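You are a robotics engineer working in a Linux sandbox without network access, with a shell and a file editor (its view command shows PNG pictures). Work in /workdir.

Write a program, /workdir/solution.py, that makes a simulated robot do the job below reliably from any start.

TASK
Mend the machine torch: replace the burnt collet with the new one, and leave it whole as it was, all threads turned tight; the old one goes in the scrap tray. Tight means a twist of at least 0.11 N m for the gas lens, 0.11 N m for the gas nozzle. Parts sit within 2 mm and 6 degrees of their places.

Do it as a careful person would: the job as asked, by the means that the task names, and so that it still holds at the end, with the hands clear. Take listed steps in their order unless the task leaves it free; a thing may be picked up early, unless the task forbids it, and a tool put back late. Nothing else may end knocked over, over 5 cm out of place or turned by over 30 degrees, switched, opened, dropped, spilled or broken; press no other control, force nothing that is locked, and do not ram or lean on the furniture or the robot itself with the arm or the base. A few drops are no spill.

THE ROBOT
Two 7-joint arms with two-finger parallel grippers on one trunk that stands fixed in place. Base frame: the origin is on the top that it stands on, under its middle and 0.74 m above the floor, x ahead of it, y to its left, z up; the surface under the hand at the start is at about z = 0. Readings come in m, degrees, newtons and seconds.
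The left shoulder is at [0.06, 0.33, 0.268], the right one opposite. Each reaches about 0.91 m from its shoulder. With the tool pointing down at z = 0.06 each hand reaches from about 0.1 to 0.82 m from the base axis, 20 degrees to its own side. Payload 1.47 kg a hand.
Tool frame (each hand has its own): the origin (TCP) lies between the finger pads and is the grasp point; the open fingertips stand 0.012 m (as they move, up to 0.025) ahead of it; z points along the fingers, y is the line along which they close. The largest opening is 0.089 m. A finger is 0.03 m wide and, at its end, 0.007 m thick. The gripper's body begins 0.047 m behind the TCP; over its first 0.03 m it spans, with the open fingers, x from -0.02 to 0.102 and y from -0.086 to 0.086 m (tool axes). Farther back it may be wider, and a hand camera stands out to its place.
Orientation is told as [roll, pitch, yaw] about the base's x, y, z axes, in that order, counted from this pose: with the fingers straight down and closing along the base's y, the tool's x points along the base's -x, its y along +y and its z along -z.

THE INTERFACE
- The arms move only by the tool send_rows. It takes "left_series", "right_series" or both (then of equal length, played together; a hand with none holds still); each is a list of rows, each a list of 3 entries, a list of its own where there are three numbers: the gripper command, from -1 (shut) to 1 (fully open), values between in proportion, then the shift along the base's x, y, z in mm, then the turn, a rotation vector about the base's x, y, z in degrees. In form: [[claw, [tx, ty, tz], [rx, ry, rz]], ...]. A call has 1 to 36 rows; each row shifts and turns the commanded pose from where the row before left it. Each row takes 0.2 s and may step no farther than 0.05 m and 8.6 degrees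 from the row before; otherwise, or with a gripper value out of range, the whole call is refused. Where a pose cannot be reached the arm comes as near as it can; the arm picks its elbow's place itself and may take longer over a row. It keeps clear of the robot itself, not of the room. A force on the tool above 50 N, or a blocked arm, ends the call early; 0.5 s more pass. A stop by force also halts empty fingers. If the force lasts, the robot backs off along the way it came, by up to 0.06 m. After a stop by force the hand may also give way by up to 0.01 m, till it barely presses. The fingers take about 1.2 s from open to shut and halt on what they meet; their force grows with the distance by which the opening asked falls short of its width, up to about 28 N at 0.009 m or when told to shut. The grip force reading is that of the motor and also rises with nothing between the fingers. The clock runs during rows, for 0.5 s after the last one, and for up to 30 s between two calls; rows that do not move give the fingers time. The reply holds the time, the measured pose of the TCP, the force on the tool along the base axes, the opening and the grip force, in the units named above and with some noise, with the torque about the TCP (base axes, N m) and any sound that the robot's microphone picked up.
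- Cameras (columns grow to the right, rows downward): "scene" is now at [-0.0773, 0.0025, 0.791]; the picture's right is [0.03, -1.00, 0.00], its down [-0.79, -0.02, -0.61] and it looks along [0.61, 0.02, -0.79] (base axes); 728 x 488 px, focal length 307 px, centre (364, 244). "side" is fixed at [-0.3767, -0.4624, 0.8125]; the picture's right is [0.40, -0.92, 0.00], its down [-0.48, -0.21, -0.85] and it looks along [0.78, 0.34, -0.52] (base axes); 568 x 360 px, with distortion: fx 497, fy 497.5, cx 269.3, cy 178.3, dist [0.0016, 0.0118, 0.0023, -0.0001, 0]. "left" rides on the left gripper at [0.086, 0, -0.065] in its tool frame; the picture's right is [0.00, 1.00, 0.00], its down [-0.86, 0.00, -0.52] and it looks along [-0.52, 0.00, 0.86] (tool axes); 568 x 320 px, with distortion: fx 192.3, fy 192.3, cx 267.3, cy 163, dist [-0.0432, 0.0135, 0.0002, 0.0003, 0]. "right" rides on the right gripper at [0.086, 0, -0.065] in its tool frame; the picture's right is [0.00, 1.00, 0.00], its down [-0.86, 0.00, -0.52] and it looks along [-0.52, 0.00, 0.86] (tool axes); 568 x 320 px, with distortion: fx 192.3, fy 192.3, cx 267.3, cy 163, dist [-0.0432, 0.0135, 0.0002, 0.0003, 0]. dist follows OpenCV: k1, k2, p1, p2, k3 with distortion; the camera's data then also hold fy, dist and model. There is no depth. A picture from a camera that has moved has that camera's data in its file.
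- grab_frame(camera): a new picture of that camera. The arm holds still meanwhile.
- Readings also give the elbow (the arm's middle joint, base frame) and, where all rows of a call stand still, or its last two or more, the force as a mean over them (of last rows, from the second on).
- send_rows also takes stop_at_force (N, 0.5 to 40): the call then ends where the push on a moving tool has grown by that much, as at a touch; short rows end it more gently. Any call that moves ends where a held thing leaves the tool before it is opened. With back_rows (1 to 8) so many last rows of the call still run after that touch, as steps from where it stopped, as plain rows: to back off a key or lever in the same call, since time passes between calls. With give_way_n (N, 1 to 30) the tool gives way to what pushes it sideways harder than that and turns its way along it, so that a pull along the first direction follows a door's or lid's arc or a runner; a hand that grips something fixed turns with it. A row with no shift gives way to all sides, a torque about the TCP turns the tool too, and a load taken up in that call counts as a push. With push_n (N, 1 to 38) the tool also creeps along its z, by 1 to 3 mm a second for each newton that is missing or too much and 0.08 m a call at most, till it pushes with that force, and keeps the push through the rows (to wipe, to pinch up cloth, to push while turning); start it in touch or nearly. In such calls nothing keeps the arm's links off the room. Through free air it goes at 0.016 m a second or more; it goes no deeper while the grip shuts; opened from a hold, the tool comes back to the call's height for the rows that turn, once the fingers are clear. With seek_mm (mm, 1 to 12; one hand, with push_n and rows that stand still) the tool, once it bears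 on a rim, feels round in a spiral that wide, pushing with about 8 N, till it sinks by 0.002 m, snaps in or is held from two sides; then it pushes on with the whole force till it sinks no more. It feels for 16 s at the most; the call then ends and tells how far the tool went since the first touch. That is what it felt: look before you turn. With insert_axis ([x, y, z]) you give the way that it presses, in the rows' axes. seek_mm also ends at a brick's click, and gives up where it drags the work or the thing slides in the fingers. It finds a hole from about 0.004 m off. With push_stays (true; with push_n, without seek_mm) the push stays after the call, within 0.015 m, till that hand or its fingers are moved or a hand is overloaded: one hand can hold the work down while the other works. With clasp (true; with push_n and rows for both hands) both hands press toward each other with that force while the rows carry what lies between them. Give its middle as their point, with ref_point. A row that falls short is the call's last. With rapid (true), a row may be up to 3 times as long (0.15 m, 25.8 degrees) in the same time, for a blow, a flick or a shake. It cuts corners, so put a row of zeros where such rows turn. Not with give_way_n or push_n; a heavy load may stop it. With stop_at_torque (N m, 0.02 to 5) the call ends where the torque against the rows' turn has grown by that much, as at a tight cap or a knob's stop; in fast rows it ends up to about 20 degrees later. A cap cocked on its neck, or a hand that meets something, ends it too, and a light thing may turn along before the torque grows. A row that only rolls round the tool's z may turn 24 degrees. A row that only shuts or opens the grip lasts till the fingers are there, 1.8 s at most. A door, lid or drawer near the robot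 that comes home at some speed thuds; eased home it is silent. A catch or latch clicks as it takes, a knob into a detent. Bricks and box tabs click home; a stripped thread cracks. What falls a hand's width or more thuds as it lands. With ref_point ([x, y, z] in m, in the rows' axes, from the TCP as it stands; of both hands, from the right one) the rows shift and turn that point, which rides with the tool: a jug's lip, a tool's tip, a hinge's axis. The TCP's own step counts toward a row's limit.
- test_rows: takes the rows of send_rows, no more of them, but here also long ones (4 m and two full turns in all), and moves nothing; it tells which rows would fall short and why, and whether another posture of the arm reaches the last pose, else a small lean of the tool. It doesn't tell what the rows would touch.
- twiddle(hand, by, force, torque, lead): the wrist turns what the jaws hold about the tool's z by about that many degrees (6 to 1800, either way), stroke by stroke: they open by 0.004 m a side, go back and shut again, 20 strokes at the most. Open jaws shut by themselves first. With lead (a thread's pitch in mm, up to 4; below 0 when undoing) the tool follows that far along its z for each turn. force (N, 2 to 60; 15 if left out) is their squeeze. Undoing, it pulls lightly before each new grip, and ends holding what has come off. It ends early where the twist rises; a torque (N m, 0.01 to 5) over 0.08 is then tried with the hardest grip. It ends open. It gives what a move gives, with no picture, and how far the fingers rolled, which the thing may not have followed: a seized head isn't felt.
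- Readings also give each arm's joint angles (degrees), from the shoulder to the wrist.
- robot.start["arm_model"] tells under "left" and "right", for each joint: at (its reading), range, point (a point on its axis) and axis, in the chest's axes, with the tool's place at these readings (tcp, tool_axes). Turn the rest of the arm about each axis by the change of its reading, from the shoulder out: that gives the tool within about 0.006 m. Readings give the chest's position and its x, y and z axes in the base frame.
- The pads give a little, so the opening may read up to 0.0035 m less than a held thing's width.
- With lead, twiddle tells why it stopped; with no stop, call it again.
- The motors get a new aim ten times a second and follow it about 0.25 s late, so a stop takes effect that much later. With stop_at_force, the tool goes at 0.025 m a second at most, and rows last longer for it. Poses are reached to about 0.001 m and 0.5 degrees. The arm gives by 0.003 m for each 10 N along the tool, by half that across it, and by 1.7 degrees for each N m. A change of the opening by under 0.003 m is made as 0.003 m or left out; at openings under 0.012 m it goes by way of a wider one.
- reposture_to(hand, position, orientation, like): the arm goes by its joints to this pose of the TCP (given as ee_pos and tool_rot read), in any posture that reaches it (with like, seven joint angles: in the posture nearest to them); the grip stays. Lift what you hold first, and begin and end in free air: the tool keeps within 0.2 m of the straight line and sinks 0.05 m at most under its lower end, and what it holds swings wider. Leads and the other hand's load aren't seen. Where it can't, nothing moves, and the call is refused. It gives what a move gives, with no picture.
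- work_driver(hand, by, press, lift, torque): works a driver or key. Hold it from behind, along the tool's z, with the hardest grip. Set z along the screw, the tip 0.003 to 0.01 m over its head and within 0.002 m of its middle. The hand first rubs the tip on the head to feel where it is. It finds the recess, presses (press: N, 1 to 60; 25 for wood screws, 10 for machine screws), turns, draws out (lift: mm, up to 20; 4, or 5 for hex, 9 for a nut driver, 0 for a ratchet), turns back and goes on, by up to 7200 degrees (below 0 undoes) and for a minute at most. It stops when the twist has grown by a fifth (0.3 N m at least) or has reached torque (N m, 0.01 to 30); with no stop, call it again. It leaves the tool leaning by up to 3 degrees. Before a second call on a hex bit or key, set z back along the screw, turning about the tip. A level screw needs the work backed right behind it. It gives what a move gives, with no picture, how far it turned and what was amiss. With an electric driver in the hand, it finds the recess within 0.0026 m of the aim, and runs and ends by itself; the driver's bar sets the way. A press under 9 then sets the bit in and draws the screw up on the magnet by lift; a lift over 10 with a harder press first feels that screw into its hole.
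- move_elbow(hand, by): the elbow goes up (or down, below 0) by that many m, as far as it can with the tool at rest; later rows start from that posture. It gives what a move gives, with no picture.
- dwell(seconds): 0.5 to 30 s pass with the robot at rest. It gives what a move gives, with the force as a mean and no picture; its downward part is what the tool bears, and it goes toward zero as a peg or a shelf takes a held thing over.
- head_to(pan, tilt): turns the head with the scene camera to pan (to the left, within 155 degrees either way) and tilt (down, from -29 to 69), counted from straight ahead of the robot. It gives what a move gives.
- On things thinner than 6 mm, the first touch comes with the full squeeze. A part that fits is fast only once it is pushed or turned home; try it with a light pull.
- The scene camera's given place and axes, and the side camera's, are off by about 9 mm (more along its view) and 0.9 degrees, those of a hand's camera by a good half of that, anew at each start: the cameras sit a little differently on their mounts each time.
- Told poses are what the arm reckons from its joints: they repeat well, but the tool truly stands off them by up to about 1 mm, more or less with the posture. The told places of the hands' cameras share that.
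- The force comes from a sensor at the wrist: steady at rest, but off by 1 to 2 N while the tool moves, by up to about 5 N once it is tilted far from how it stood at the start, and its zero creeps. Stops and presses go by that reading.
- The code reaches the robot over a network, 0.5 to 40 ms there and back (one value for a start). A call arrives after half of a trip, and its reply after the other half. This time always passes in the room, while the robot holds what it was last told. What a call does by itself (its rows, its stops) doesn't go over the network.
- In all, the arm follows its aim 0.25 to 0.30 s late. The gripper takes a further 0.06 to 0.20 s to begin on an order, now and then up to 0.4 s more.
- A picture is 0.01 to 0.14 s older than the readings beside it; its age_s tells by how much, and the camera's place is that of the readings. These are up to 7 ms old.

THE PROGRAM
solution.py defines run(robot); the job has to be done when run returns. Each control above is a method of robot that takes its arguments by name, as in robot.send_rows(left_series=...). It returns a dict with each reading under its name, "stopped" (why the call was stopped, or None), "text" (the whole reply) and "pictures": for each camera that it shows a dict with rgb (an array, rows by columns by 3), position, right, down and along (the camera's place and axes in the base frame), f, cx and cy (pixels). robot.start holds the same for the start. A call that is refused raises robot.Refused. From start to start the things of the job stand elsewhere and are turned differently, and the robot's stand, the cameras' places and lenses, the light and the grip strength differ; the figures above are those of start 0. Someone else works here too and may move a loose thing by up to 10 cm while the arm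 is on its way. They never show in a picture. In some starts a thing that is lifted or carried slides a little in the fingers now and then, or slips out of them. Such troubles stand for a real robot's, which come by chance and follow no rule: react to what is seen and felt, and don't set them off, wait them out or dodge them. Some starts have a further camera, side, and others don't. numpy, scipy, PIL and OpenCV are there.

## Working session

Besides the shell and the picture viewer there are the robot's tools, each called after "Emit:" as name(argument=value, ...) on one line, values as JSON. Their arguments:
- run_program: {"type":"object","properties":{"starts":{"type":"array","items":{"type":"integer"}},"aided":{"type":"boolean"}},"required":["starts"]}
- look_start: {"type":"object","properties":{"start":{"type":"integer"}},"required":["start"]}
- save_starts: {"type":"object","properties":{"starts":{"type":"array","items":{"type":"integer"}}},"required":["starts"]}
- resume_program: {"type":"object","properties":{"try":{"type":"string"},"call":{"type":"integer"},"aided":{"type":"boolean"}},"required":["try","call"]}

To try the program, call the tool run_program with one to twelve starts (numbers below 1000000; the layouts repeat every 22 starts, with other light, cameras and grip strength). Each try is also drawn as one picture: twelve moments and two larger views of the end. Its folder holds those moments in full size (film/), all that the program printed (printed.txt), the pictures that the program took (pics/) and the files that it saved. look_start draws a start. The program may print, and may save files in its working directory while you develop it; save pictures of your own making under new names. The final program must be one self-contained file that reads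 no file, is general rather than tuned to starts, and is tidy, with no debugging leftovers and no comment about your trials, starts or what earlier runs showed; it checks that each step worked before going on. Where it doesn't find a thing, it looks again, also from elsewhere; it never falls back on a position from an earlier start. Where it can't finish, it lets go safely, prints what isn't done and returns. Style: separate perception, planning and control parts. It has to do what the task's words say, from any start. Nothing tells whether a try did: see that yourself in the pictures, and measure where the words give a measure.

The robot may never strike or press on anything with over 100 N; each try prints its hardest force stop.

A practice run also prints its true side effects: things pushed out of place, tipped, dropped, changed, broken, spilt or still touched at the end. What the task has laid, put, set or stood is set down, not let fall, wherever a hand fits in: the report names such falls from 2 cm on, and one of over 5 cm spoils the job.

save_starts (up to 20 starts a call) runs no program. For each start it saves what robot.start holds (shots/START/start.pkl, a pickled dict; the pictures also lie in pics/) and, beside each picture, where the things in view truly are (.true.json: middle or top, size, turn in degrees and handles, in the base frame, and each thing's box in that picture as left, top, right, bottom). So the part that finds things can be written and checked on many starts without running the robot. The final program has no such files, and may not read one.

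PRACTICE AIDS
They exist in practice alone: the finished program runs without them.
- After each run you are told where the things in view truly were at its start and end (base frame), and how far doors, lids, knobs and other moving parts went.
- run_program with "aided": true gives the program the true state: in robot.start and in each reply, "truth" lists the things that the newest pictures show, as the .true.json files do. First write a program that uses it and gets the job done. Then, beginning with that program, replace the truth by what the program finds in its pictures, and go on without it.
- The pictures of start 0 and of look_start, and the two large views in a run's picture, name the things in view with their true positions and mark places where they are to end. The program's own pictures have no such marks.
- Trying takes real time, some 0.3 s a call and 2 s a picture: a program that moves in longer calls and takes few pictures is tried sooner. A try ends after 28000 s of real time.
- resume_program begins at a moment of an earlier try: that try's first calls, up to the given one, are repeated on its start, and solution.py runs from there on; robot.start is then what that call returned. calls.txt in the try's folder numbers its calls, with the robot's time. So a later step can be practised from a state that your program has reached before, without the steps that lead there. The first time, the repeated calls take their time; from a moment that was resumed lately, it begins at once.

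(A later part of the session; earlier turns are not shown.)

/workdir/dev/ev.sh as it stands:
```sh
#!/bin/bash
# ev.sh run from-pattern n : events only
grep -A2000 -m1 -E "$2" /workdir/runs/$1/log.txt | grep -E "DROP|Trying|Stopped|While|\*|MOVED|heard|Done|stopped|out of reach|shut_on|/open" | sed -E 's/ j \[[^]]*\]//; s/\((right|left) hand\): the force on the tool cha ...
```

```bash
cd /workdir && dev/ev.sh 032_start710 "DROP" 150 200
```

```text
DROP new collet [ 0.6759 -0.0451  0.1519]
      r put/carry/open 1 t 305.6 p [0.6786, -0.0426, 0.1995] r [-0.2, 0.0, -135.5] F [0.0, 0.3, -0.2] w 0.0247 heard: thud
      r put/carry/open 1 t 306.7 p [0.6786, -0.0427, 0.1995] r [-0.2, 0.0, -135.5] F [-0.2, 0.1, -0.3] w 0.0 
Trying again, since the new collet has left the fingers.
      r transfer/free_hand/open 1 t 307.8 p [0.6786, -0.0427, 0.1994] r [-0.2, 0.0, -135.5] F [0.0, 0.2, -0.2] w 0.012 
   * find_part False new collet
   * find_part True new collet at [ 0.6864 -0.221   0.0042] yaw 87.3 lean 84.0 ERR [-0.9  0.4  0.8] tyaw -7.0 ttilt 85
      r pick/approach/open 1 t 372.2 p [0.6846, -0.1817, 0.1199] r [0.0, 0.0, -73.1] F [0.2, 0.3, -0.5] w 0.0328 
      r pick/feel/follow 6 t 377.7 p [0.686, -0.2261, 0.0238] r [-0.1, -0.1, -92.5] F [0.2, 0.3, 0.2] w 0.0328 stopped in row 6 TOUCH
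      r transfer/pick/shut_on 1 t 379.0 p [0.6859, -0.226, 0.0242] r [-0.1, -0.1, -92.5] F [-0.5, 0.5, 0.7] w 0.0083 
      r put/feel/follow 11 t 392.5 p [0.2796, -0.1677, 0.0251] r [-0.3, 0.0, 117.7] F [-0.4, 0.2, 0.7] w 0.0083 stopped in row 6 TOUCH
      r transfer/put/open 1 t 393.6 p [0.2795, -0.1678, 0.025] r [-0.3, -0.1, 117.7] F [-0.4, 0.2, -0.3] w 0.0289 
   * find_part True new collet at [ 0.2823 -0.1725  0.0042] yaw -63.5 lean 84.0 ERR [-0.8 -0.3  0.8] tyaw -155.0 ttilt 85
      r pick/approach/open 1 t 436.0 p [0.2786, -0.174, 0.1153] r [-0.1, 0.0, -53.1] F [0.1, 0.2, -0.6] w 0.0328 
      r pick/feel/follow 6 t 442.2 p [0.2973, -0.2026, 0.0278] r [0.5, 44.7, -62.7] F [-0.4, -0.3, 0.6] w 0.0328 stopped in row 6 TOUCH
      r transfer/pick/shut_on 1 t 443.5 p [0.2975, -0.2027, 0.028] r [0.5, 44.7, -62.7] F [-0.2, -0.4, 0.4] w 0.012 
   * check_grip None new collet at [ 0.29   -0.1683  0.0827] yaw -149.7 lean 0.9 ERR [0.3 0.7 1.2] tyaw 98.0 ttilt 1
      r put/feel/follow 11 t 457.9 p [0.3082, -0.1589, 0.0362] r [-0.7, -38.5, -149.1] F [0.1, 0.2, -0.4] w 0.012 stopped in row 6 TOUCH
      r transfer/put/open 1 t 459.0 p [0.3082, -0.1589, 0.0361] r [-0.7, -38.5, -149.1] F [0.1, 0.4, -0.6] w 0.0325 
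      r pick/approach/open 1 t 461.9 p [0.3261, -0.1481, 0.0701] r [-0.7, -38.5, -149.1] F [0.0, 0.6, -0.7] w 0.0325 
   * refine True new collet at [ 0.2894 -0.1691  0.    ] yaw -150.0 lean 0.0 ERR [-1.6 -0.1 -0.5] tyaw 98.0 ttilt 0
      r transfer/pick/shut_on 1 t 468.5 p [0.289, -0.169, 0.0472] r [-0.1, -0.3, -149.3] F [0.0, 0.2, -0.2] w 0.012 
   * check_grip None new collet at [ 0.648  -0.025   0.1306] yaw -148.8 lean 0.0 ERR [-2.  -0.  -0.9] tyaw 98.0 ttilt 2
   * refine True torch at [ 0.6492 -0.0244  0.    ] yaw 0.8 lean 0.0 ERR [-0.8  0.6]
      r insert/feel/follow 12 t 478.6 p [0.6485, -0.0244, 0.139] r [0.0, 0.0, -148.8] F [-0.2, -0.3, -0.6] w 0.012 stopped in row 9 TOUCH
      r put/insert/seek 2 t 487.6 p [0.6474, -0.0253, 0.1324] r [0.1, 1.3, -149.1] F [0.3, -0.7, -0.2] w 0.012 the right tool went since the first touch: [-0.0012, -0.0008, -0.0002] | stopped in row 2
      r transfer/put/open 1 t 488.7 p [0.6474, -0.0254, 0.1323] r [0.0, 1.3, -149.1] F [-0.2, 0.0, -0.4] w 0.0325 
Done: fit the new collet.
      r pick/approach/open 1 t 490.6 p [0.6472, -0.0258, 0.1539] r [0.0, 1.4, -149.1] F [-0.3, -0.1, -0.6] w 0.0244 
   * refine True spares holder at [ 0.4587 -0.0209  0.    ] yaw 0.9 lean 0.0 ERR [-1.3 -0.9  0. ] tyaw 0.0 ttilt 0
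   * measure_lean True electrode at [ 0.5084 -0.0202  0.006 ] yaw 0.9 lean 3.5 ERR [-0.6  0.8 -0.5] tyaw 59.0 ttilt 3
      r transfer/pick/shut_on 1 t 504.8 p [0.5125, -0.0203, 0.07] r [-1.9, -3.0, -149.0] F [-0.2, 0.2, -0.2] w 0.0039 
DROP electrode [ 0.6585 -0.0931  0.1355]
      r put/carry/open 1 t 511.9 p [0.6584, -0.0933, 0.1997] r [-0.1, 0.2, -161.7] F [-0.5, 0.2, -0.4] w 0.0161 heard: thud
      r put/carry/open 1 t 513.0 p [0.6584, -0.0933, 0.1996] r [-0.1, 0.2, -161.7] F [-0.5, -0.1, -0.5] w 0.0 
Trying again, since the electrode has left the fingers.
      r transfer/free_hand/open 1 t 513.9 p [0.6584, -0.0934, 0.1996] r [-0.1, 0.2, -161.7] F [-0.5, 0.3, -0.3] w 0.012 
   * find_part True electrode at [ 0.6561 -0.103   0.002 ] yaw -26.5 lean 90.0 ERR [2.1 1.1 0. ] tyaw -120.0 ttilt 90
      r pick/approach/open 1 t 574.2 p [0.6389, -0.0083, 0.2273] r [0.0, 0.1, -57.4] F [-0.2, 0.0, -0.2] w 0.0239 
      r transfer/pick/shut_on 1 t 585.0 p [0.7038, -0.1267, 0.0268] r [0.0, 19.9, 153.8] F [0.0, -1.0, 2.1] w 0.0039 
      r put/feel/follow 11 t 599.6 p [0.2827, -0.2061, 0.0278] r [0.1, 19.8, 123.9] F [-0.4, 0.4, 0.7] w 0.0039 stopped in row 6 TOUCH
      r transfer/put/open 1 t 600.8 p [0.2829, -0.2059, 0.0281] r [0.0, 19.8, 123.9] F [0.3, 0.5, 1.2] w 0.0237 
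   * find_part True electrode at [ 0.2539 -0.1611  0.002 ] yaw -57.1 lean 90.0 ERR [ 0.8 -0.7  0. ] tyaw -147.0 ttilt 90
      r pick/approach/open 1 t 641.1 p [0.2397, -0.1519, 0.1143] r [-0.1, 0.2, -44.3] F [-0.2, 0.2, -0.2] w 0.0239 
      r pick/feel/follow 4 t 647.0 p [0.2858, -0.2084, 0.0284] r [0.3, 45.0, -54.8] F [-0.3, -0.2, 0.8] w 0.0239 stopped in row 4 TOUCH
      r transfer/pick/shut_on 1 t 648.3 p [0.2858, -0.2085, 0.0284] r [0.3, 44.9, -54.8] F [0.1, -0.1, -0.3] w 0.0039 
   * check_grip None electrode at [ 0.5071 -0.0179  0.0826] yaw 106.1 lean 0.6 ERR [-2.2  1.9  0.1] tyaw -30.0 ttilt 0
   * refine True spares holder at [ 0.4607 -0.0221  0.    ] yaw 1.1 lean 0.0 ERR [ 0.7 -2.1  0. ] tyaw 0.0 ttilt 0
   * check_grip None electrode at [ 0.5109 -0.0214  0.0477] yaw 106.1 lean 0.6 ERR [-1.4  1.5  0.2] tyaw -30.0 ttilt 0
   * refine True spares holder at [ 0.4605 -0.0223  0.    ] yaw 1.1 lean 0.0 ERR [ 0.5 -2.3  0. ] tyaw 0.0 ttilt 0
      r insert/feel/follow 20 t 667.3 p [0.5187, -0.0484, 0.0868] r [-0.9, -45.1, 106.7] F [0.1, 0.0, 0.4] w 0.0039 stopped in row 16 TOUCH
   * check_grip None electrode at [ 0.5098 -0.0199  0.0482] yaw 106.2 lean 2.5 ERR [-2.1  1.7 -0.4] tyaw -30.0 ttilt 1
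   * refine True spares holder at [ 0.4602 -0.0222  0.    ] yaw 1.1 lean 0.0 ERR [ 0.2 -2.2  0. ] tyaw 0.0 ttilt 0
      r insert/feel/follow 20 t 674.3 p [0.5182, -0.0476, 0.0877] r [-0.8, -42.8, 106.7] F [-0.1, -0.2, 0.2] w 0.0039 stopped in row 16 TOUCH
   * check_grip None electrode at [ 0.5106 -0.022   0.0481] yaw 106.1 lean 1.3 ERR [-1.1  1.3  0.5] tyaw -30.0 ttilt 2
   * refine True spares holder at [ 0.4607 -0.0225  0.    ] yaw 1.1 lean 0.0 ERR [ 0.7 -2.5  0. ] tyaw 0.0 ttilt 0
      r insert/feel/follow 21 t 681.5 p [0.5196, -0.049, 0.0876] r [-0.4, -43.4, 106.4] F [0.0, -0.4, -0.1] w 0.0039 stopped in row 18 TOUCH
   * check_grip None electrode at [ 0.51   -0.0206  0.0479] yaw 106.1 lean 1.9 ERR [-1.4  1.4 -0.6] tyaw -30.0 ttilt 2
   * refine True spares holder at [ 0.4601 -0.022   0.    ] yaw 1.2 lean 0.0 ERR [ 0.1 -2.   0. ] tyaw 0.0 ttilt 0
      r insert/feel/follow 20 t 688.4 p [0.5182, -0.0461, 0.0882] r [-1.6, -41.5, 107.7] F [-0.3, -0.3, 0.2] w 0.0039 stopped in row 16 TOUCH
   * check_grip None electrode at [ 0.5092 -0.0218  0.048 ] yaw 106.5 lean 0.6 ERR [-2.   1.5  0.5] tyaw -29.0 ttilt 4
   * refine True spares holder at [ 0.46  -0.022  0.   ] yaw 1.2 lean 0.0 ERR [-0. -2.  0.] tyaw 0.0 ttilt 0
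      r insert/feel/follow 20 t 695.3 p [0.5181, -0.0475, 0.0882] r [-1.8, -42.0, 107.8] F [-0.2, -0.3, -0.3] w 0.0039 stopped in row 16 TOUCH
Trying again, since the electrode has not gone home.
      r put/feel/follow 11 t 711.9 p [0.3029, -0.2123, 0.0282] r [2.1, 47.9, -56.7] F [-0.1, -0.7, 0.2] w 0.0039 stopped in row 7 TOUCH
      r free_hand/put/open 1 t 713.5 p [0.3029, -0.2123, 0.0282] r [2.1, 47.9, -56.7] F [-0.2, -0.4, -0.7] w 0.0239 
   * find_part True electrode at [ 0.2729 -0.1616  0.002 ] yaw -55.8 lean 90.0 ERR [ 0.8 -0.9  0. ] tyaw -150.0 ttilt 90
      r pick/approach/open 1 t 760.7 p [0.2623, -0.1509, 0.1135] r [-0.4, 0.0, -47.0] F [0.0, 0.2, -0.4] w 0.0239 
      r pick/feel/follow 4 t 766.4 p [0.3033, -0.2097, 0.028] r [0.4, 45.1, -56.7] F [0.1, -0.5, 0.3] w 0.0239 stopped in row 4 TOUCH
      r transfer/pick/shut_on 1 t 767.7 p [0.3033, -0.2097, 0.0279] r [0.4, 45.1, -56.7] F [0.1, -0.1, -0.6] w 0.0039 
   * check_grip None electrode at [ 0.5083 -0.0182  0.0823] yaw 106.5 lean 0.8 ERR [-2.1  1.7  0.8] tyaw -30.0 ttilt 0
   * refine True spares holder at [ 0.4604 -0.0216  0.    ] yaw 1.1 lean 0.0 ERR [ 0.4 -1.6  0. ] tyaw 0.0 ttilt 0
   * check_grip None electrode at [ 0.5107 -0.0201  0.0478] yaw 106.5 lean 0.8 ERR [-1.8  1.8  0.3] tyaw -30.0 ttilt 0
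   * refine True spares holder at [ 0.4598 -0.0219  0.    ] yaw 1.1 lean 0.0 ERR [-0.2 -1.9  0. ] tyaw 0.0 ttilt 0
      r insert/feel/follow 20 t 786.5 p [0.5182, -0.0486, 0.0867] r [-1.2, -45.0, 107.3] F [0.3, -0.5, -0.1] w 0.0039 stopped in row 16 TOUCH
   * check_grip None electrode at [ 0.5093 -0.0192  0.0482] yaw 106.5 lean 2.5 ERR [-1.9  2.4 -0.4] tyaw -30.0 ttilt 0
   * refine True spares holder at [ 0.4604 -0.0221  0.    ] yaw 1.1 lean 0.0 ERR [ 0.4 -2.1  0. ] tyaw 0.0 ttilt 0
      r insert/feel/follow 21 t 793.7 p [0.5192, -0.048, 0.0878] r [-0.7, -42.5, 107.0] F [0.2, -0.4, -0.1] w 0.0039 stopped in row 17 TOUCH
   * check_grip None electrode at [ 0.5096 -0.0202  0.0477] yaw 106.5 lean 1.4 ERR [-2.4  3.   0.2] tyaw -30.0 ttilt 2
   * refine True spares holder at [ 0.4599 -0.0217  0.    ] yaw 1.1 lean 0.0 ERR [-0.1 -1.7  0. ] tyaw 0.0 ttilt 0
      r insert/feel/follow 21 t 800.7 p [0.5187, -0.0482, 0.0885] r [-1.2, -41.2, 107.3] F [0.1, -0.4, -0.1] w 0.0039 stopped in row 17 TOUCH
   * check_grip None electrode at [ 0.5101 -0.0215  0.0478] yaw 106.5 lean 1.8 ERR [-1.8  2.2  0.3] tyaw -30.0 ttilt 4
   * refine True spares holder at [ 0.4601 -0.0217  0.    ] yaw 1.0 lean 0.0 ERR [ 0.1 -1.7  0. ] tyaw 0.0 ttilt 0
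      r insert/feel/follow 21 t 807.8 p [0.5182, -0.0462, 0.0878] r [-0.8, -42.4, 107.0] F [-0.1, -0.4, -0.2] w 0.0039 stopped in row 17 TOUCH
   * check_grip None electrode at [ 0.5095 -0.0213  0.0483] yaw 106.5 lean 0.9 ERR [-2.3  2.1 -0.2] tyaw -30.0 ttilt 3
   * refine True spares holder at [ 0.46   -0.0219  0.    ] yaw 1.1 lean 0.0 ERR [ 0.  -1.9  0. ] tyaw 0.0 ttilt 0
      r insert/feel/follow 20 t 814.8 p [0.5183, -0.0475, 0.0878] r [-2.3, -42.8, 108.1] F [-0.3, -0.5, -0.2] w 0.0039 stopped in row 16 TOUCH
Trying again, since the electrode has not gone home.
      r put/feel/follow 11 t 831.6 p [0.3023, -0.2114, 0.0279] r [2.3, 47.0, -56.7] F [0.2, -0.2, -0.1] w 0.0039 stopped in row 8 TOUCH
      r free_hand/put/open 1 t 832.7 p [0.3024, -0.2114, 0.0281] r [2.3, 47.1, -56.7] F [-0.2, -0.2, 0.3] w 0.0239 
   * find_part True electrode at [ 0.2736 -0.1608  0.002 ] yaw -54.5 lean 90.0 ERR [ 0.3 -0.2  0. ] tyaw -150.0 ttilt 90
      r pick/approach/open 1 t 878.2 p [0.2638, -0.1511, 0.1139] r [-0.3, 0.1, -47.0] F [-0.1, -0.2, -0.5] w 0.0239 
      r pick/feel/follow 4 t 884.0 p [0.3039, -0.2091, 0.0277] r [0.5, 45.0, -56.9] F [0.3, -0.4, 0.2] w 0.0239 stopped in row 4 TOUCH
      r transfer/pick/shut_on 1 t 885.3 p [0.3034, -0.2092, 0.0276] r [0.5, 45.0, -56.9] F [-0.4, -0.3, -0.7] w 0.0039 
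   * check_grip None electrode at [ 0.508  -0.0165  0.0828] yaw 106.5 lean 0.8 ERR [-1.5  3.4  0.3] tyaw -30.0 ttilt 0
   * refine True spares holder at [ 0.4606 -0.0216  0.    ] yaw 1.1 lean 0.0 ERR [ 0.6 -1.6  0. ] tyaw 0.0 ttilt 0
   * check_grip None electrode at [ 0.5102 -0.0195  0.048 ] yaw 106.5 lean 0.8 ERR [-2.2  4.4  0.5] tyaw -30.0 ttilt 0
   * refine True spares holder at [ 0.4602 -0.0215  0.    ] yaw 1.1 lean 0.0 ERR [ 0.2 -1.5  0. ] tyaw 0.0 ttilt 0
      r insert/feel/follow 20 t 904.1 p [0.5188, -0.0495, 0.0864] r [-1.1, -45.0, 107.3] F [0.0, -0.6, -0.1] w 0.0039 stopped in row 16 TOUCH
   * check_grip None electrode at [ 0.5094 -0.0191  0.0479] yaw 106.6 lean 1.9 ERR [-2.5  3.8  0.4] tyaw -30.0 ttilt 1
   * refine True spares holder at [ 0.4599 -0.0213  0.    ] yaw 1.2 lean 0.0 ERR [-0.1 -1.3  0. ] tyaw 0.0 ttilt 0
      r insert/feel/follow 21 t 911.3 p [0.5189, -0.0488, 0.0874] r [-1.7, -43.3, 107.7] F [0.0, -0.3, -0.2] w 0.0039 stopped in row 17 TOUCH
   * check_grip None electrode at [ 0.5097 -0.0204  0.0479] yaw 106.5 lean 0.6 ERR [-2.   3.8 -0.6] tyaw -30.0 ttilt 2
   * refine True spares holder at [ 0.4597 -0.0215  0.    ] yaw 1.2 lean 0.0 ERR [-0.3 -1.5  0. ] tyaw 0.0 ttilt 0
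      r insert/feel/follow 21 t 918.5 p [0.5192, -0.0503, 0.087] r [-3.8, -43.5, 109.2] F [0.0, -0.4, 0.2] w 0.0039 stopped in row 18 TOUCH
   * check_grip None electrode at [ 0.5097 -0.021   0.0484] yaw 106.6 lean 1.1 ERR [-1.9  4.  -0.1] tyaw -30.0 ttilt 2
   * refine True spares holder at [ 0.46   -0.0214  0.    ] yaw 1.2 lean 0.0 ERR [ 0.  -1.4  0. ] tyaw 0.0 ttilt 0
      r insert/feel/follow 21 t 925.8 p [0.5185, -0.0481, 0.0871] r [-3.8, -43.5, 109.2] F [-0.1, -0.1, 0.2] w 0.0039 stopped in row 18 TOUCH
   * check_grip None electrode at [ 0.5101 -0.0214  0.0476] yaw 106.6 lean 1.5 ERR [-2.2  3.4  0.1] tyaw -30.0 ttilt 1
   * refine True spares holder at [ 0.4599 -0.0217  0.    ] yaw 1.2 lean 0.0 ERR [-0.1 -1.7  0. ] tyaw 0.0 ttilt 0
      r insert/feel/follow 21 t 933.0 p [0.5189, -0.0501, 0.0863] r [-5.5, -44.9, 110.4] F [-0.2, -0.3, -0.3] w 0.0039 stopped in row 18 TOUCH
Trying again, since the electrode has not gone home.
      r put/feel/follow 10 t 950.0 p [0.3015, -0.2099, 0.0278] r [4.3, 44.9, -53.2] F [0.4, -0.2, 0.0] w 0.0039 stopped in row 8 TOUCH
      r free_hand/put/open 1 t 951.1 p [0.3018, -0.2094, 0.0285] r [4.3, 45.0, -53.1] F [0.9, 0.6, 2.1] w 0.0237 
   * find_part True electrode at [ 0.273  -0.1611  0.002 ] yaw -54.7 lean 90.0 ERR [ 0.4 -1.1  0. ] tyaw -149.0 ttilt 90
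      r pick/approach/open 1 t 997.9 p [0.263, -0.1518, 0.1135] r [-0.4, 0.2, -46.8] F [0.1, -0.3, -0.7] w 0.0239 
      r pick/feel/follow 4 t 1003.6 p [0.3041, -0.2086, 0.0278] r [0.5, 45.1, -55.2] F [0.2, -0.4, 0.5] w 0.0239 stopped in row 4 TOUCH
      r transfer/pick/shut_on 1 t 1004.9 p [0.3041, -0.2086, 0.0277] r [0.5, 45.0, -55.2] F [-0.1, -0.3, -0.5] w 0.0039 
   * check_grip None electrode at [ 0.5085 -0.0187  0.0825] yaw 106.5 lean 1.2 ERR [-2.2  1.3  1. ] tyaw -30.0 ttilt 0
   * refine True spares holder at [ 0.4603 -0.0213  0.    ] yaw 1.1 lean 0.0 ERR [ 0.3 -1.3  0. ] tyaw 0.0 ttilt 0
   * check_grip None electrode at [ 0.5103 -0.019   0.0478] yaw 106.5 lean 1.2 ERR [-2.4  2.   1.3] tyaw -30.0 ttilt 0
   * refine True spares holder at [ 0.4602 -0.0216  0.    ] yaw 1.2 lean 0.0 ERR [ 0.2 -1.6  0. ] tyaw 0.0 ttilt 0
      r insert/feel/follow 20 t 1023.5 p [0.5195, -0.0475, 0.0871] r [-1.6, -44.8, 107.6] F [-0.2, -0.3, -0.1] w 0.0039 stopped in row 15 TOUCH
   * check_grip None electrode at [ 0.5104 -0.0186  0.0482] yaw 106.5 lean 2.4 ERR [-1.9  2.  -0.3] tyaw -30.0 ttilt 0
   * refine True spares holder at [ 0.46   -0.0212  0.    ] yaw 1.2 lean 0.0 ERR [-0.  -1.2  0. ] tyaw 0.0 ttilt 0
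      r insert/feel/follow 20 t 1030.4 p [0.5188, -0.0466, 0.0881] r [-1.2, -42.7, 107.4] F [0.3, -0.2, -0.1] w 0.0039 stopped in row 16 TOUCH
   * check_grip None electrode at [ 0.51   -0.0185  0.048 ] yaw 106.6 lean 1.3 ERR [-2.4  2.8  0.5] tyaw -30.0 ttilt 2
   * refine True spares holder at [ 0.4599 -0.0214  0.    ] yaw 1.1 lean 0.0 ERR [-0.1 -1.4  0. ] tyaw 0.0 ttilt 0
      r insert/feel/follow 20 t 1037.5 p [0.5191, -0.048, 0.0886] r [-1.5, -41.8, 107.5] F [-0.1, -0.4, -0.2] w 0.0039 stopped in row 17 TOUCH
   * check_grip None electrode at [ 0.5102 -0.0211  0.0475] yaw 106.5 lean 1.3 ERR [-2.3  2.5 -0. ] tyaw -30.0 ttilt 3
   * refine True spares holder at [ 0.4602 -0.0215  0.    ] yaw 1.2 lean 0.0 ERR [ 0.2 -1.5  0. ] tyaw 0.0 ttilt 0
      r insert/feel/follow 20 t 1044.4 p [0.5183, -0.0458, 0.0878] r [-2.2, -43.0, 108.0] F [0.0, -0.2, 0.1] w 0.0039 stopped in row 17 TOUCH
   * check_grip None electrode at [ 0.5106 -0.0209  0.0482] yaw 106.5 lean 1.2 ERR [-2.   2.5 -0.3] tyaw -30.0 ttilt 2
   * refine True spares holder at [ 0.4602 -0.0213  0.    ] yaw 1.1 lean 0.0 ERR [ 0.2 -1.3  0. ] tyaw 0.0 ttilt 0
      r insert/feel/follow 21 t 1051.4 p [0.5186, -0.0469, 0.0878] r [-2.4, -43.4, 108.2] F [0.0, 0.1, -0.3] w 0.0039 stopped in row 17 TOUCH
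Trying again, since the electrode has not gone home.
      r put/feel/follow 10 t 1068.0 p [0.3029, -0.2116, 0.0278] r [1.8, 46.3, -57.0] F [0.1, -0.2, -0.1] w 0.0039 stopped in row 7 TOUCH
      r free_hand/put/open 1 t 1069.2 p [0.3018, -0.2116, 0.0279] r [1.8, 46.3, -57.0] F [-0.1, -0.2, -0.6] w 0.0239 
   * find_part True electrode at [ 0.2739 -0.1613  0.002 ] yaw -60.4 lean 90.0 ERR [ 0.7 -0.6  0. ] tyaw -150.0 ttilt 90
      r pick/approach/open 1 t 1113.9 p [0.262, -0.1506, 0.1133] r [-0.5, -0.2, -46.6] F [0.0, 0.3, -0.7] w 0.0239 
      r pick/feel/follow 4 t 1119.8 p [0.3046, -0.2098, 0.0279] r [0.4, 45.0, -56.6] F [0.2, -0.1, 0.1] w 0.0239 stopped in row 4 TOUCH
      r transfer/pick/shut_on 1 t 1121.5 p [0.3046, -0.2098, 0.0278] r [0.4, 45.0, -56.5] F [0.0, 0.2, -0.6] w 0.0039 
   * check_grip None electrode at [ 0.5093 -0.0157  0.0828] yaw 106.5 lean 1.3 ERR [-2.5  4.   0.3] tyaw -30.0 ttilt 1
   * refine True spares holder at [ 0.4606 -0.0211  0.    ] yaw 1.1 lean 0.0 ERR [ 0.6 -1.1  0. ] tyaw 0.0 ttilt 0
   * check_grip None electrode at [ 0.5117 -0.0205  0.0475] yaw 106.5 lean 1.3 ERR [-2.1  3.3 -0. ] tyaw -30.0 ttilt 1
   * refine True spares holder at [ 0.46   -0.0215  0.    ] yaw 1.1 lean 0.0 ERR [ 0.  -1.5  0. ] tyaw 0.0 ttilt 0
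      r insert/feel/follow 20 t 1139.8 p [0.5192, -0.0494, 0.0869] r [-1.9, -45.0, 107.8] F [0.1, 0.1, -0.3] w 0.0039 stopped in row 15 TOUCH
   * check_grip None electrode at [ 0.5107 -0.0198  0.048 ] yaw 106.4 lean 1.4 ERR [-2.7  3.4 -0.5] tyaw -30.0 ttilt 0
   * refine True spares holder at [ 0.4598 -0.0213  0.    ] yaw 1.2 lean 0.0 ERR [-0.2 -1.3  0. ] tyaw 0.0 ttilt 0
      r insert/feel/follow 21 t 1146.7 p [0.5189, -0.0477, 0.0877] r [-1.6, -44.0, 107.5] F [0.2, 0.0, 0.5] w 0.0039 stopped in row 17 TOUCH
```

```bash
cd /workdir && cat dev/harn.py dev/base.py
```

```text
exec(open('/workdir/dev/base.py').read())
exec(open('/workdir/dev/log.py').read().split('# ---- hooks')[0])
import sys
RUNS=sorted(glob.glob('/workdir/runs/018_start*')+glob.glob('/workdir/runs/020_start*'))
THINGS=[HOLDER,TRAY,SLOTTED_BLOCK,LEAFLET,NEW_COLLET,OLD_COLLET,ELECTRODE,LENS,NOZZLE,GUIDE]
BYNAME={t.name:t for t in THINGS}
def without(W,*l): return {t:p for t,p in W.items() if t not in l}
def hv(d,k,mount=None):
    r=load(f'{d}/v{k:03d}.pkl')
    if 'tool' in r:
        tool=Pose(*r['tool']); v=View(r['pic'],mount,finger_pieces(tool,r['opening'])); v.tool=tool
    else: v=View(r['pic'],mount)
    v.r=r; v.side=list(r['pictures'])[0]; v.k=k; return v
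def draw(v,pieces,win,s,gam=0.6):
    win=np.array(win); im=Image.fromarray(np.clip(crop(v.image,win)**gam*140,0,255).astype('uint8')); im=im.resize((int(im.width*s),int(im.height*s)),Image.BICUBIC); D=ImageDraw.Draw(im)
    for p in pieces:
        h=(hull_of(v,p)[1]-win[:2]+.5)*s; D.line([tuple(a) for a in h]+[tuple(h[0])],fill=(0,255,0))
    return im
def around(v,p,h): c=v.project(p)[0].astype(int); return (c[0]-h,c[1]-h,c[0]+h,c[1]+h)
def err(a,b): return np.round([*(1000*(a.place-b.place)[:2]),wrap(a.yaw-b.yaw)],1)
def cal(d):
    c=pickle.load(open(d+'/cal.pkl','rb')); c['torch']=Pose(*c['torch']); return c
def index(d):
    out=[]
    for f in sorted(glob.glob(d+'/v*.pkl')):
        r=pickle.load(open(f,'rb')); out.append((int(f[-7:-4]),list(r['pictures'])[0],r['tag'],r.get('load')))
    return out
def truths(d,upto):
    T={}
    for k in range(1,upto+1): T.update({t['name']:t for t in pickle.load(open(f'{d}/v{k:03d}.pkl','rb')).get('truth',[]) if 'centre' in t})
    return T
def states(d):
    """yield (view, world from truth-ish) for each hand view after calibration"""
    c=cal(d); T=truths(d,7); idx=index(d)
    for k,side,tag,ld in idx:
        r=pickle.load(open(f'{d}/v{k:03d}.pkl','rb')); now={t['name']:t for t in r.get('truth',[]) if 'centre' in t}; T.update(now)
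        if k<8 or side!=c['side']: continue
        W={TORCH:c['torch']}
        for th in THINGS:
            if tname(th) in T and th.name!=ld:
                p=true_pose(th,T[tname(th)])
                if isinstance(th,Part) and apart(p.place,c['torch'](th.seat))<0.004 and p.place[2]>0.08: p=c['torch']*Pose(th.seat)
                W[th]=p
        yield k,tag,ld and BYNAME[ld],W,now,c
ALL={t.name:t for t in THINGS+[TORCH]}
def replay(d,k):
    """a saved view of the logging hook with its world"""
    r=load(f'{d}/v{k:03d}.pkl'); side=list(r['pictures'])[0]
    v=hv(d,k,r['mounts'].get(side)); v.world=World({ALL[n]:Pose(*p) for n,p in r['world'].items()})
    v.load=r.get('load') and ALL[r['load']]; v.grip=v.load and Pose(*r['grip']); return v
import pickle,glob,json,os,time
_src=''.join(open(f).read() for f in sorted(glob.glob('/workdir/src/*.py')))
exec(compile(_src,'solution','exec'))
from PIL import Image,ImageDraw
np.set_printoptions(precision=4,suppress=True,linewidth=200)
def V(f,cal=None,own=()):
    r=pickle.load(open(f,'rb')); return View(list(r['pictures'].values())[0],cal,own)
def overlay(v,items,win=None,s=4,margin=15):
    if win is None: win=v.window([p for sh,po,_ in items for p in placed(sh,po)],margin)
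    im=Image.fromarray(np.clip(crop(v.image,win)*120,0,255).astype('uint8')); im=im.resize((im.width*s,im.height*s),Image.BICUBIC); d=ImageDraw.Draw(im)
    for sh,po,hid in items:
        pts,_=outline(v,sh,po,hid)
        if len(pts):
            for u,w in (v.project(po(pts))-win[:2]+0.5)*s: d.point([u,w],fill=(0,255,0)); d.point([u-1,w],fill=(0,255,0))
    return im
def sheet(ims,n=4,out='/tmp/m.png',labels=None):
    w=max(i.width for i in ims);h=max(i.height for i in ims)
    W=Image.new('RGB',(w*n,h*((len(ims)+n-1)//n))); d=ImageDraw.Draw(W)
    for k,i in enumerate(ims):
        W.paste(i,((k%n)*w,(k//n)*h))
        if labels: d.text(((k%n)*w+2,(k//n)*h+2),str(labels[k]),fill=(255,0,255))
    W.save(out)
def load(f):
    r=pickle.load(open(f,'rb'))
    for p in r['pictures'].values():
        if np.ndim(p['rgb'])<3: p['rgb']=cv2.imdecode(p['rgb'],1)
    r['pic']=list(r['pictures'].values())[0]; r['T']={t['name']:t for t in r.get('truth',[]) if 'centre' in t}
    return r
```

```bash
cd /workdir && grep -n -B3 -A22 -m1 "check_grip None electrode at \[ 0.5071" runs/032_start710/log.txt | cut -c1-230; grep -E "calibrate" runs/032_start710/log.txt
```

```text
349-      r move/go/follow 2 t 650.5 p [0.2851, -0.2084, 0.0611] e [-1.1 -0.2 -0.3] r [0.3, 45.0, -54.7] F [0.1, 0.0, -0.3] Tz 0.01 w 0.0039 j [86, -35, -93, 156, 1, 49, -124] 
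350-      r travel/go/follow 45 t 660.6 p [0.5156, -0.0456, 0.1391] e [-0.3 -0.1 -0. ] r [-0.8, -45.1, 106.7] F [0.0, -0.1, -0.6] Tz -0.01 w 0.0039 j [27, 20, -12, 113, 58, 63, 53] 
351-   v066 right carry
352:   * check_grip None electrode at [ 0.5071 -0.0179  0.0826] yaw 106.1 lean 0.6 ERR [-2.2  1.9  0.1] tyaw -30.0 ttilt 0 cpu 0.0
353-   * refine True spares holder at [ 0.4607 -0.0221  0.    ] yaw 1.1 lean 0.0 ERR [ 0.7 -2.1  0. ] tyaw 0.0 ttilt 0 cpu 0.4
354-      r move/go/follow 3 t 662.2 p [0.5191, -0.0487, 0.1043] e [-0.5 -0.1 -0.2] r [-0.8, -45.1, 106.7] F [-0.4, -0.3, -0.6] Tz -0.04 w 0.0039 j [26, 25, -11, 112, 60, 61, 49] 
355-   v067 right insert
356-   * check_grip None electrode at [ 0.5109 -0.0214  0.0477] yaw 106.1 lean 0.6 ERR [-1.4  1.5  0.2] tyaw -30.0 ttilt 0 cpu 0.0
357-   * refine True spares holder at [ 0.4605 -0.0223  0.    ] yaw 1.1 lean 0.0 ERR [ 0.5 -2.3  0. ] tyaw 0.0 ttilt 0 cpu 0.4
358-      r move/go/follow 2 t 663.5 p [0.5194, -0.0487, 0.1003] e [ 0.2 -0.3 -0.3] r [-0.8, -45.0, 106.7] F [-0.3, 0.0, -0.3] Tz -0.02 w 0.0039 j [26, 25, -11, 112, 60, 61, 49] 
359-      r insert/feel/follow 20 t 667.3 p [0.5187, -0.0484, 0.0868] e [-0.5  0.  -0. ] r [-0.9, -45.1, 106.7] F [0.1, 0.0, 0.4] Tz -0.02 w 0.0039 j [26, 27, -11, 112, 61, 60, 47] stopped in row 16 (right hand): the force on the 
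360-      r move/go/follow 2 t 668.2 p [0.519, -0.0486, 0.0948] e [-0.2 -0.2 -0. ] r [-0.8, -45.0, 106.7] F [0.0, -0.1, -0.6] Tz 0.0 w 0.0039 j [26, 26, -11, 112, 61, 60, 48] 
361-      r move/go/follow 2 t 669.1 p [0.5184, -0.0487, 0.1049] e [-0.8 -0.3  0.1] r [-0.8, -45.1, 106.7] F [0.0, -0.1, -0.8] Tz 0.0 w 0.0039 j [26, 25, -11, 112, 60, 61, 49] 
362-   v068 right insert
363-   * check_grip None electrode at [ 0.5098 -0.0199  0.0482] yaw 106.2 lean 2.5 ERR [-2.1  1.7 -0.4] tyaw -30.0 ttilt 1 cpu 0.0
364-   * refine True spares holder at [ 0.4602 -0.0222  0.    ] yaw 1.1 lean 0.0 ERR [ 0.2 -2.2  0. ] tyaw 0.0 ttilt 0 cpu 0.4
365-      r move/go/follow 2 t 670.5 p [0.5182, -0.0479, 0.1024] e [-0.5 -0.2  0.5] r [-0.9, -42.8, 106.7] F [0.0, -0.1, -0.6] Tz 0.0 w 0.0039 j [27, 24, -11, 113, 59, 59, 51] 
366-      r insert/feel/follow 20 t 674.3 p [0.5182, -0.0476, 0.0877] e [-0.5  0.1 -0. ] r [-0.8, -42.8, 106.7] F [-0.1, -0.2, 0.2] Tz -0.02 w 0.0039 j [27, 26, -11, 113, 60, 58, 49] stopped in row 16 (right hand): the force on th
367-      r move/go/follow 2 t 675.2 p [0.5184, -0.048, 0.0956] e [-0.3 -0.3 -0.1] r [-0.8, -42.8, 106.6] F [-0.1, -0.4, -0.4] Tz -0.02 w 0.0039 j [27, 25, -11, 113, 59, 59, 50] 
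368-      r move/go/follow 2 t 676.1 p [0.5181, -0.0481, 0.1057] e [-0.6 -0.4 -0. ] r [-0.8, -42.8, 106.7] F [-0.2, -0.2, -0.5] Tz -0.02 w 0.0039 j [27, 24, -11, 113, 58, 59, 51] 
369-   v069 right insert
370-   * check_grip None electrode at [ 0.5106 -0.022   0.0481] yaw 106.1 lean 1.3 ERR [-1.1  1.3  0.5] tyaw -30.0 ttilt 2 cpu 0.0
371-   * refine True spares holder at [ 0.4607 -0.0225  0.    ] yaw 1.1 lean 0.0 ERR [ 0.7 -2.5  0. ] tyaw 0.0 ttilt 0 cpu 0.4
372-      r move/go/follow 2 t 677.5 p [0.5191, -0.0494, 0.1015] e [-0.5 -0.1  0.2] r [-0.4, -43.4, 106.4] F [-0.4, -0.4, -0.7] Tz -0.04 w 0.0039 j [26, 25, -11, 112, 59, 60, 51] 
373-      r insert/feel/follow 21 t 681.5 p [0.5196, -0.049, 0.0876] e [-0.   0.3 -0. ] r [-0.4, -43.4, 106.4] F [0.0, -0.4, -0.1] Tz -0.02 w 0.0039 j [26, 26, -10, 112, 60, 59, 49] stopped in row 18 (right hand): the force on the
374-      r move/go/follow 2 t 682.4 p [0.5192, -0.0496, 0.0952] e [-0.4 -0.3 -0.4] r [-0.4, -43.4, 106.4] F [-0.1, -0.2, -0.8] Tz -0.02 w 0.0039 j [26, 25, -11, 112, 59, 59, 50] 
   * calibrate True torch at [ 0.6489 -0.0247  0.    ] yaw 0.8 lean 0.0 ERR [-1.1  0.3] cpu 5.9
```

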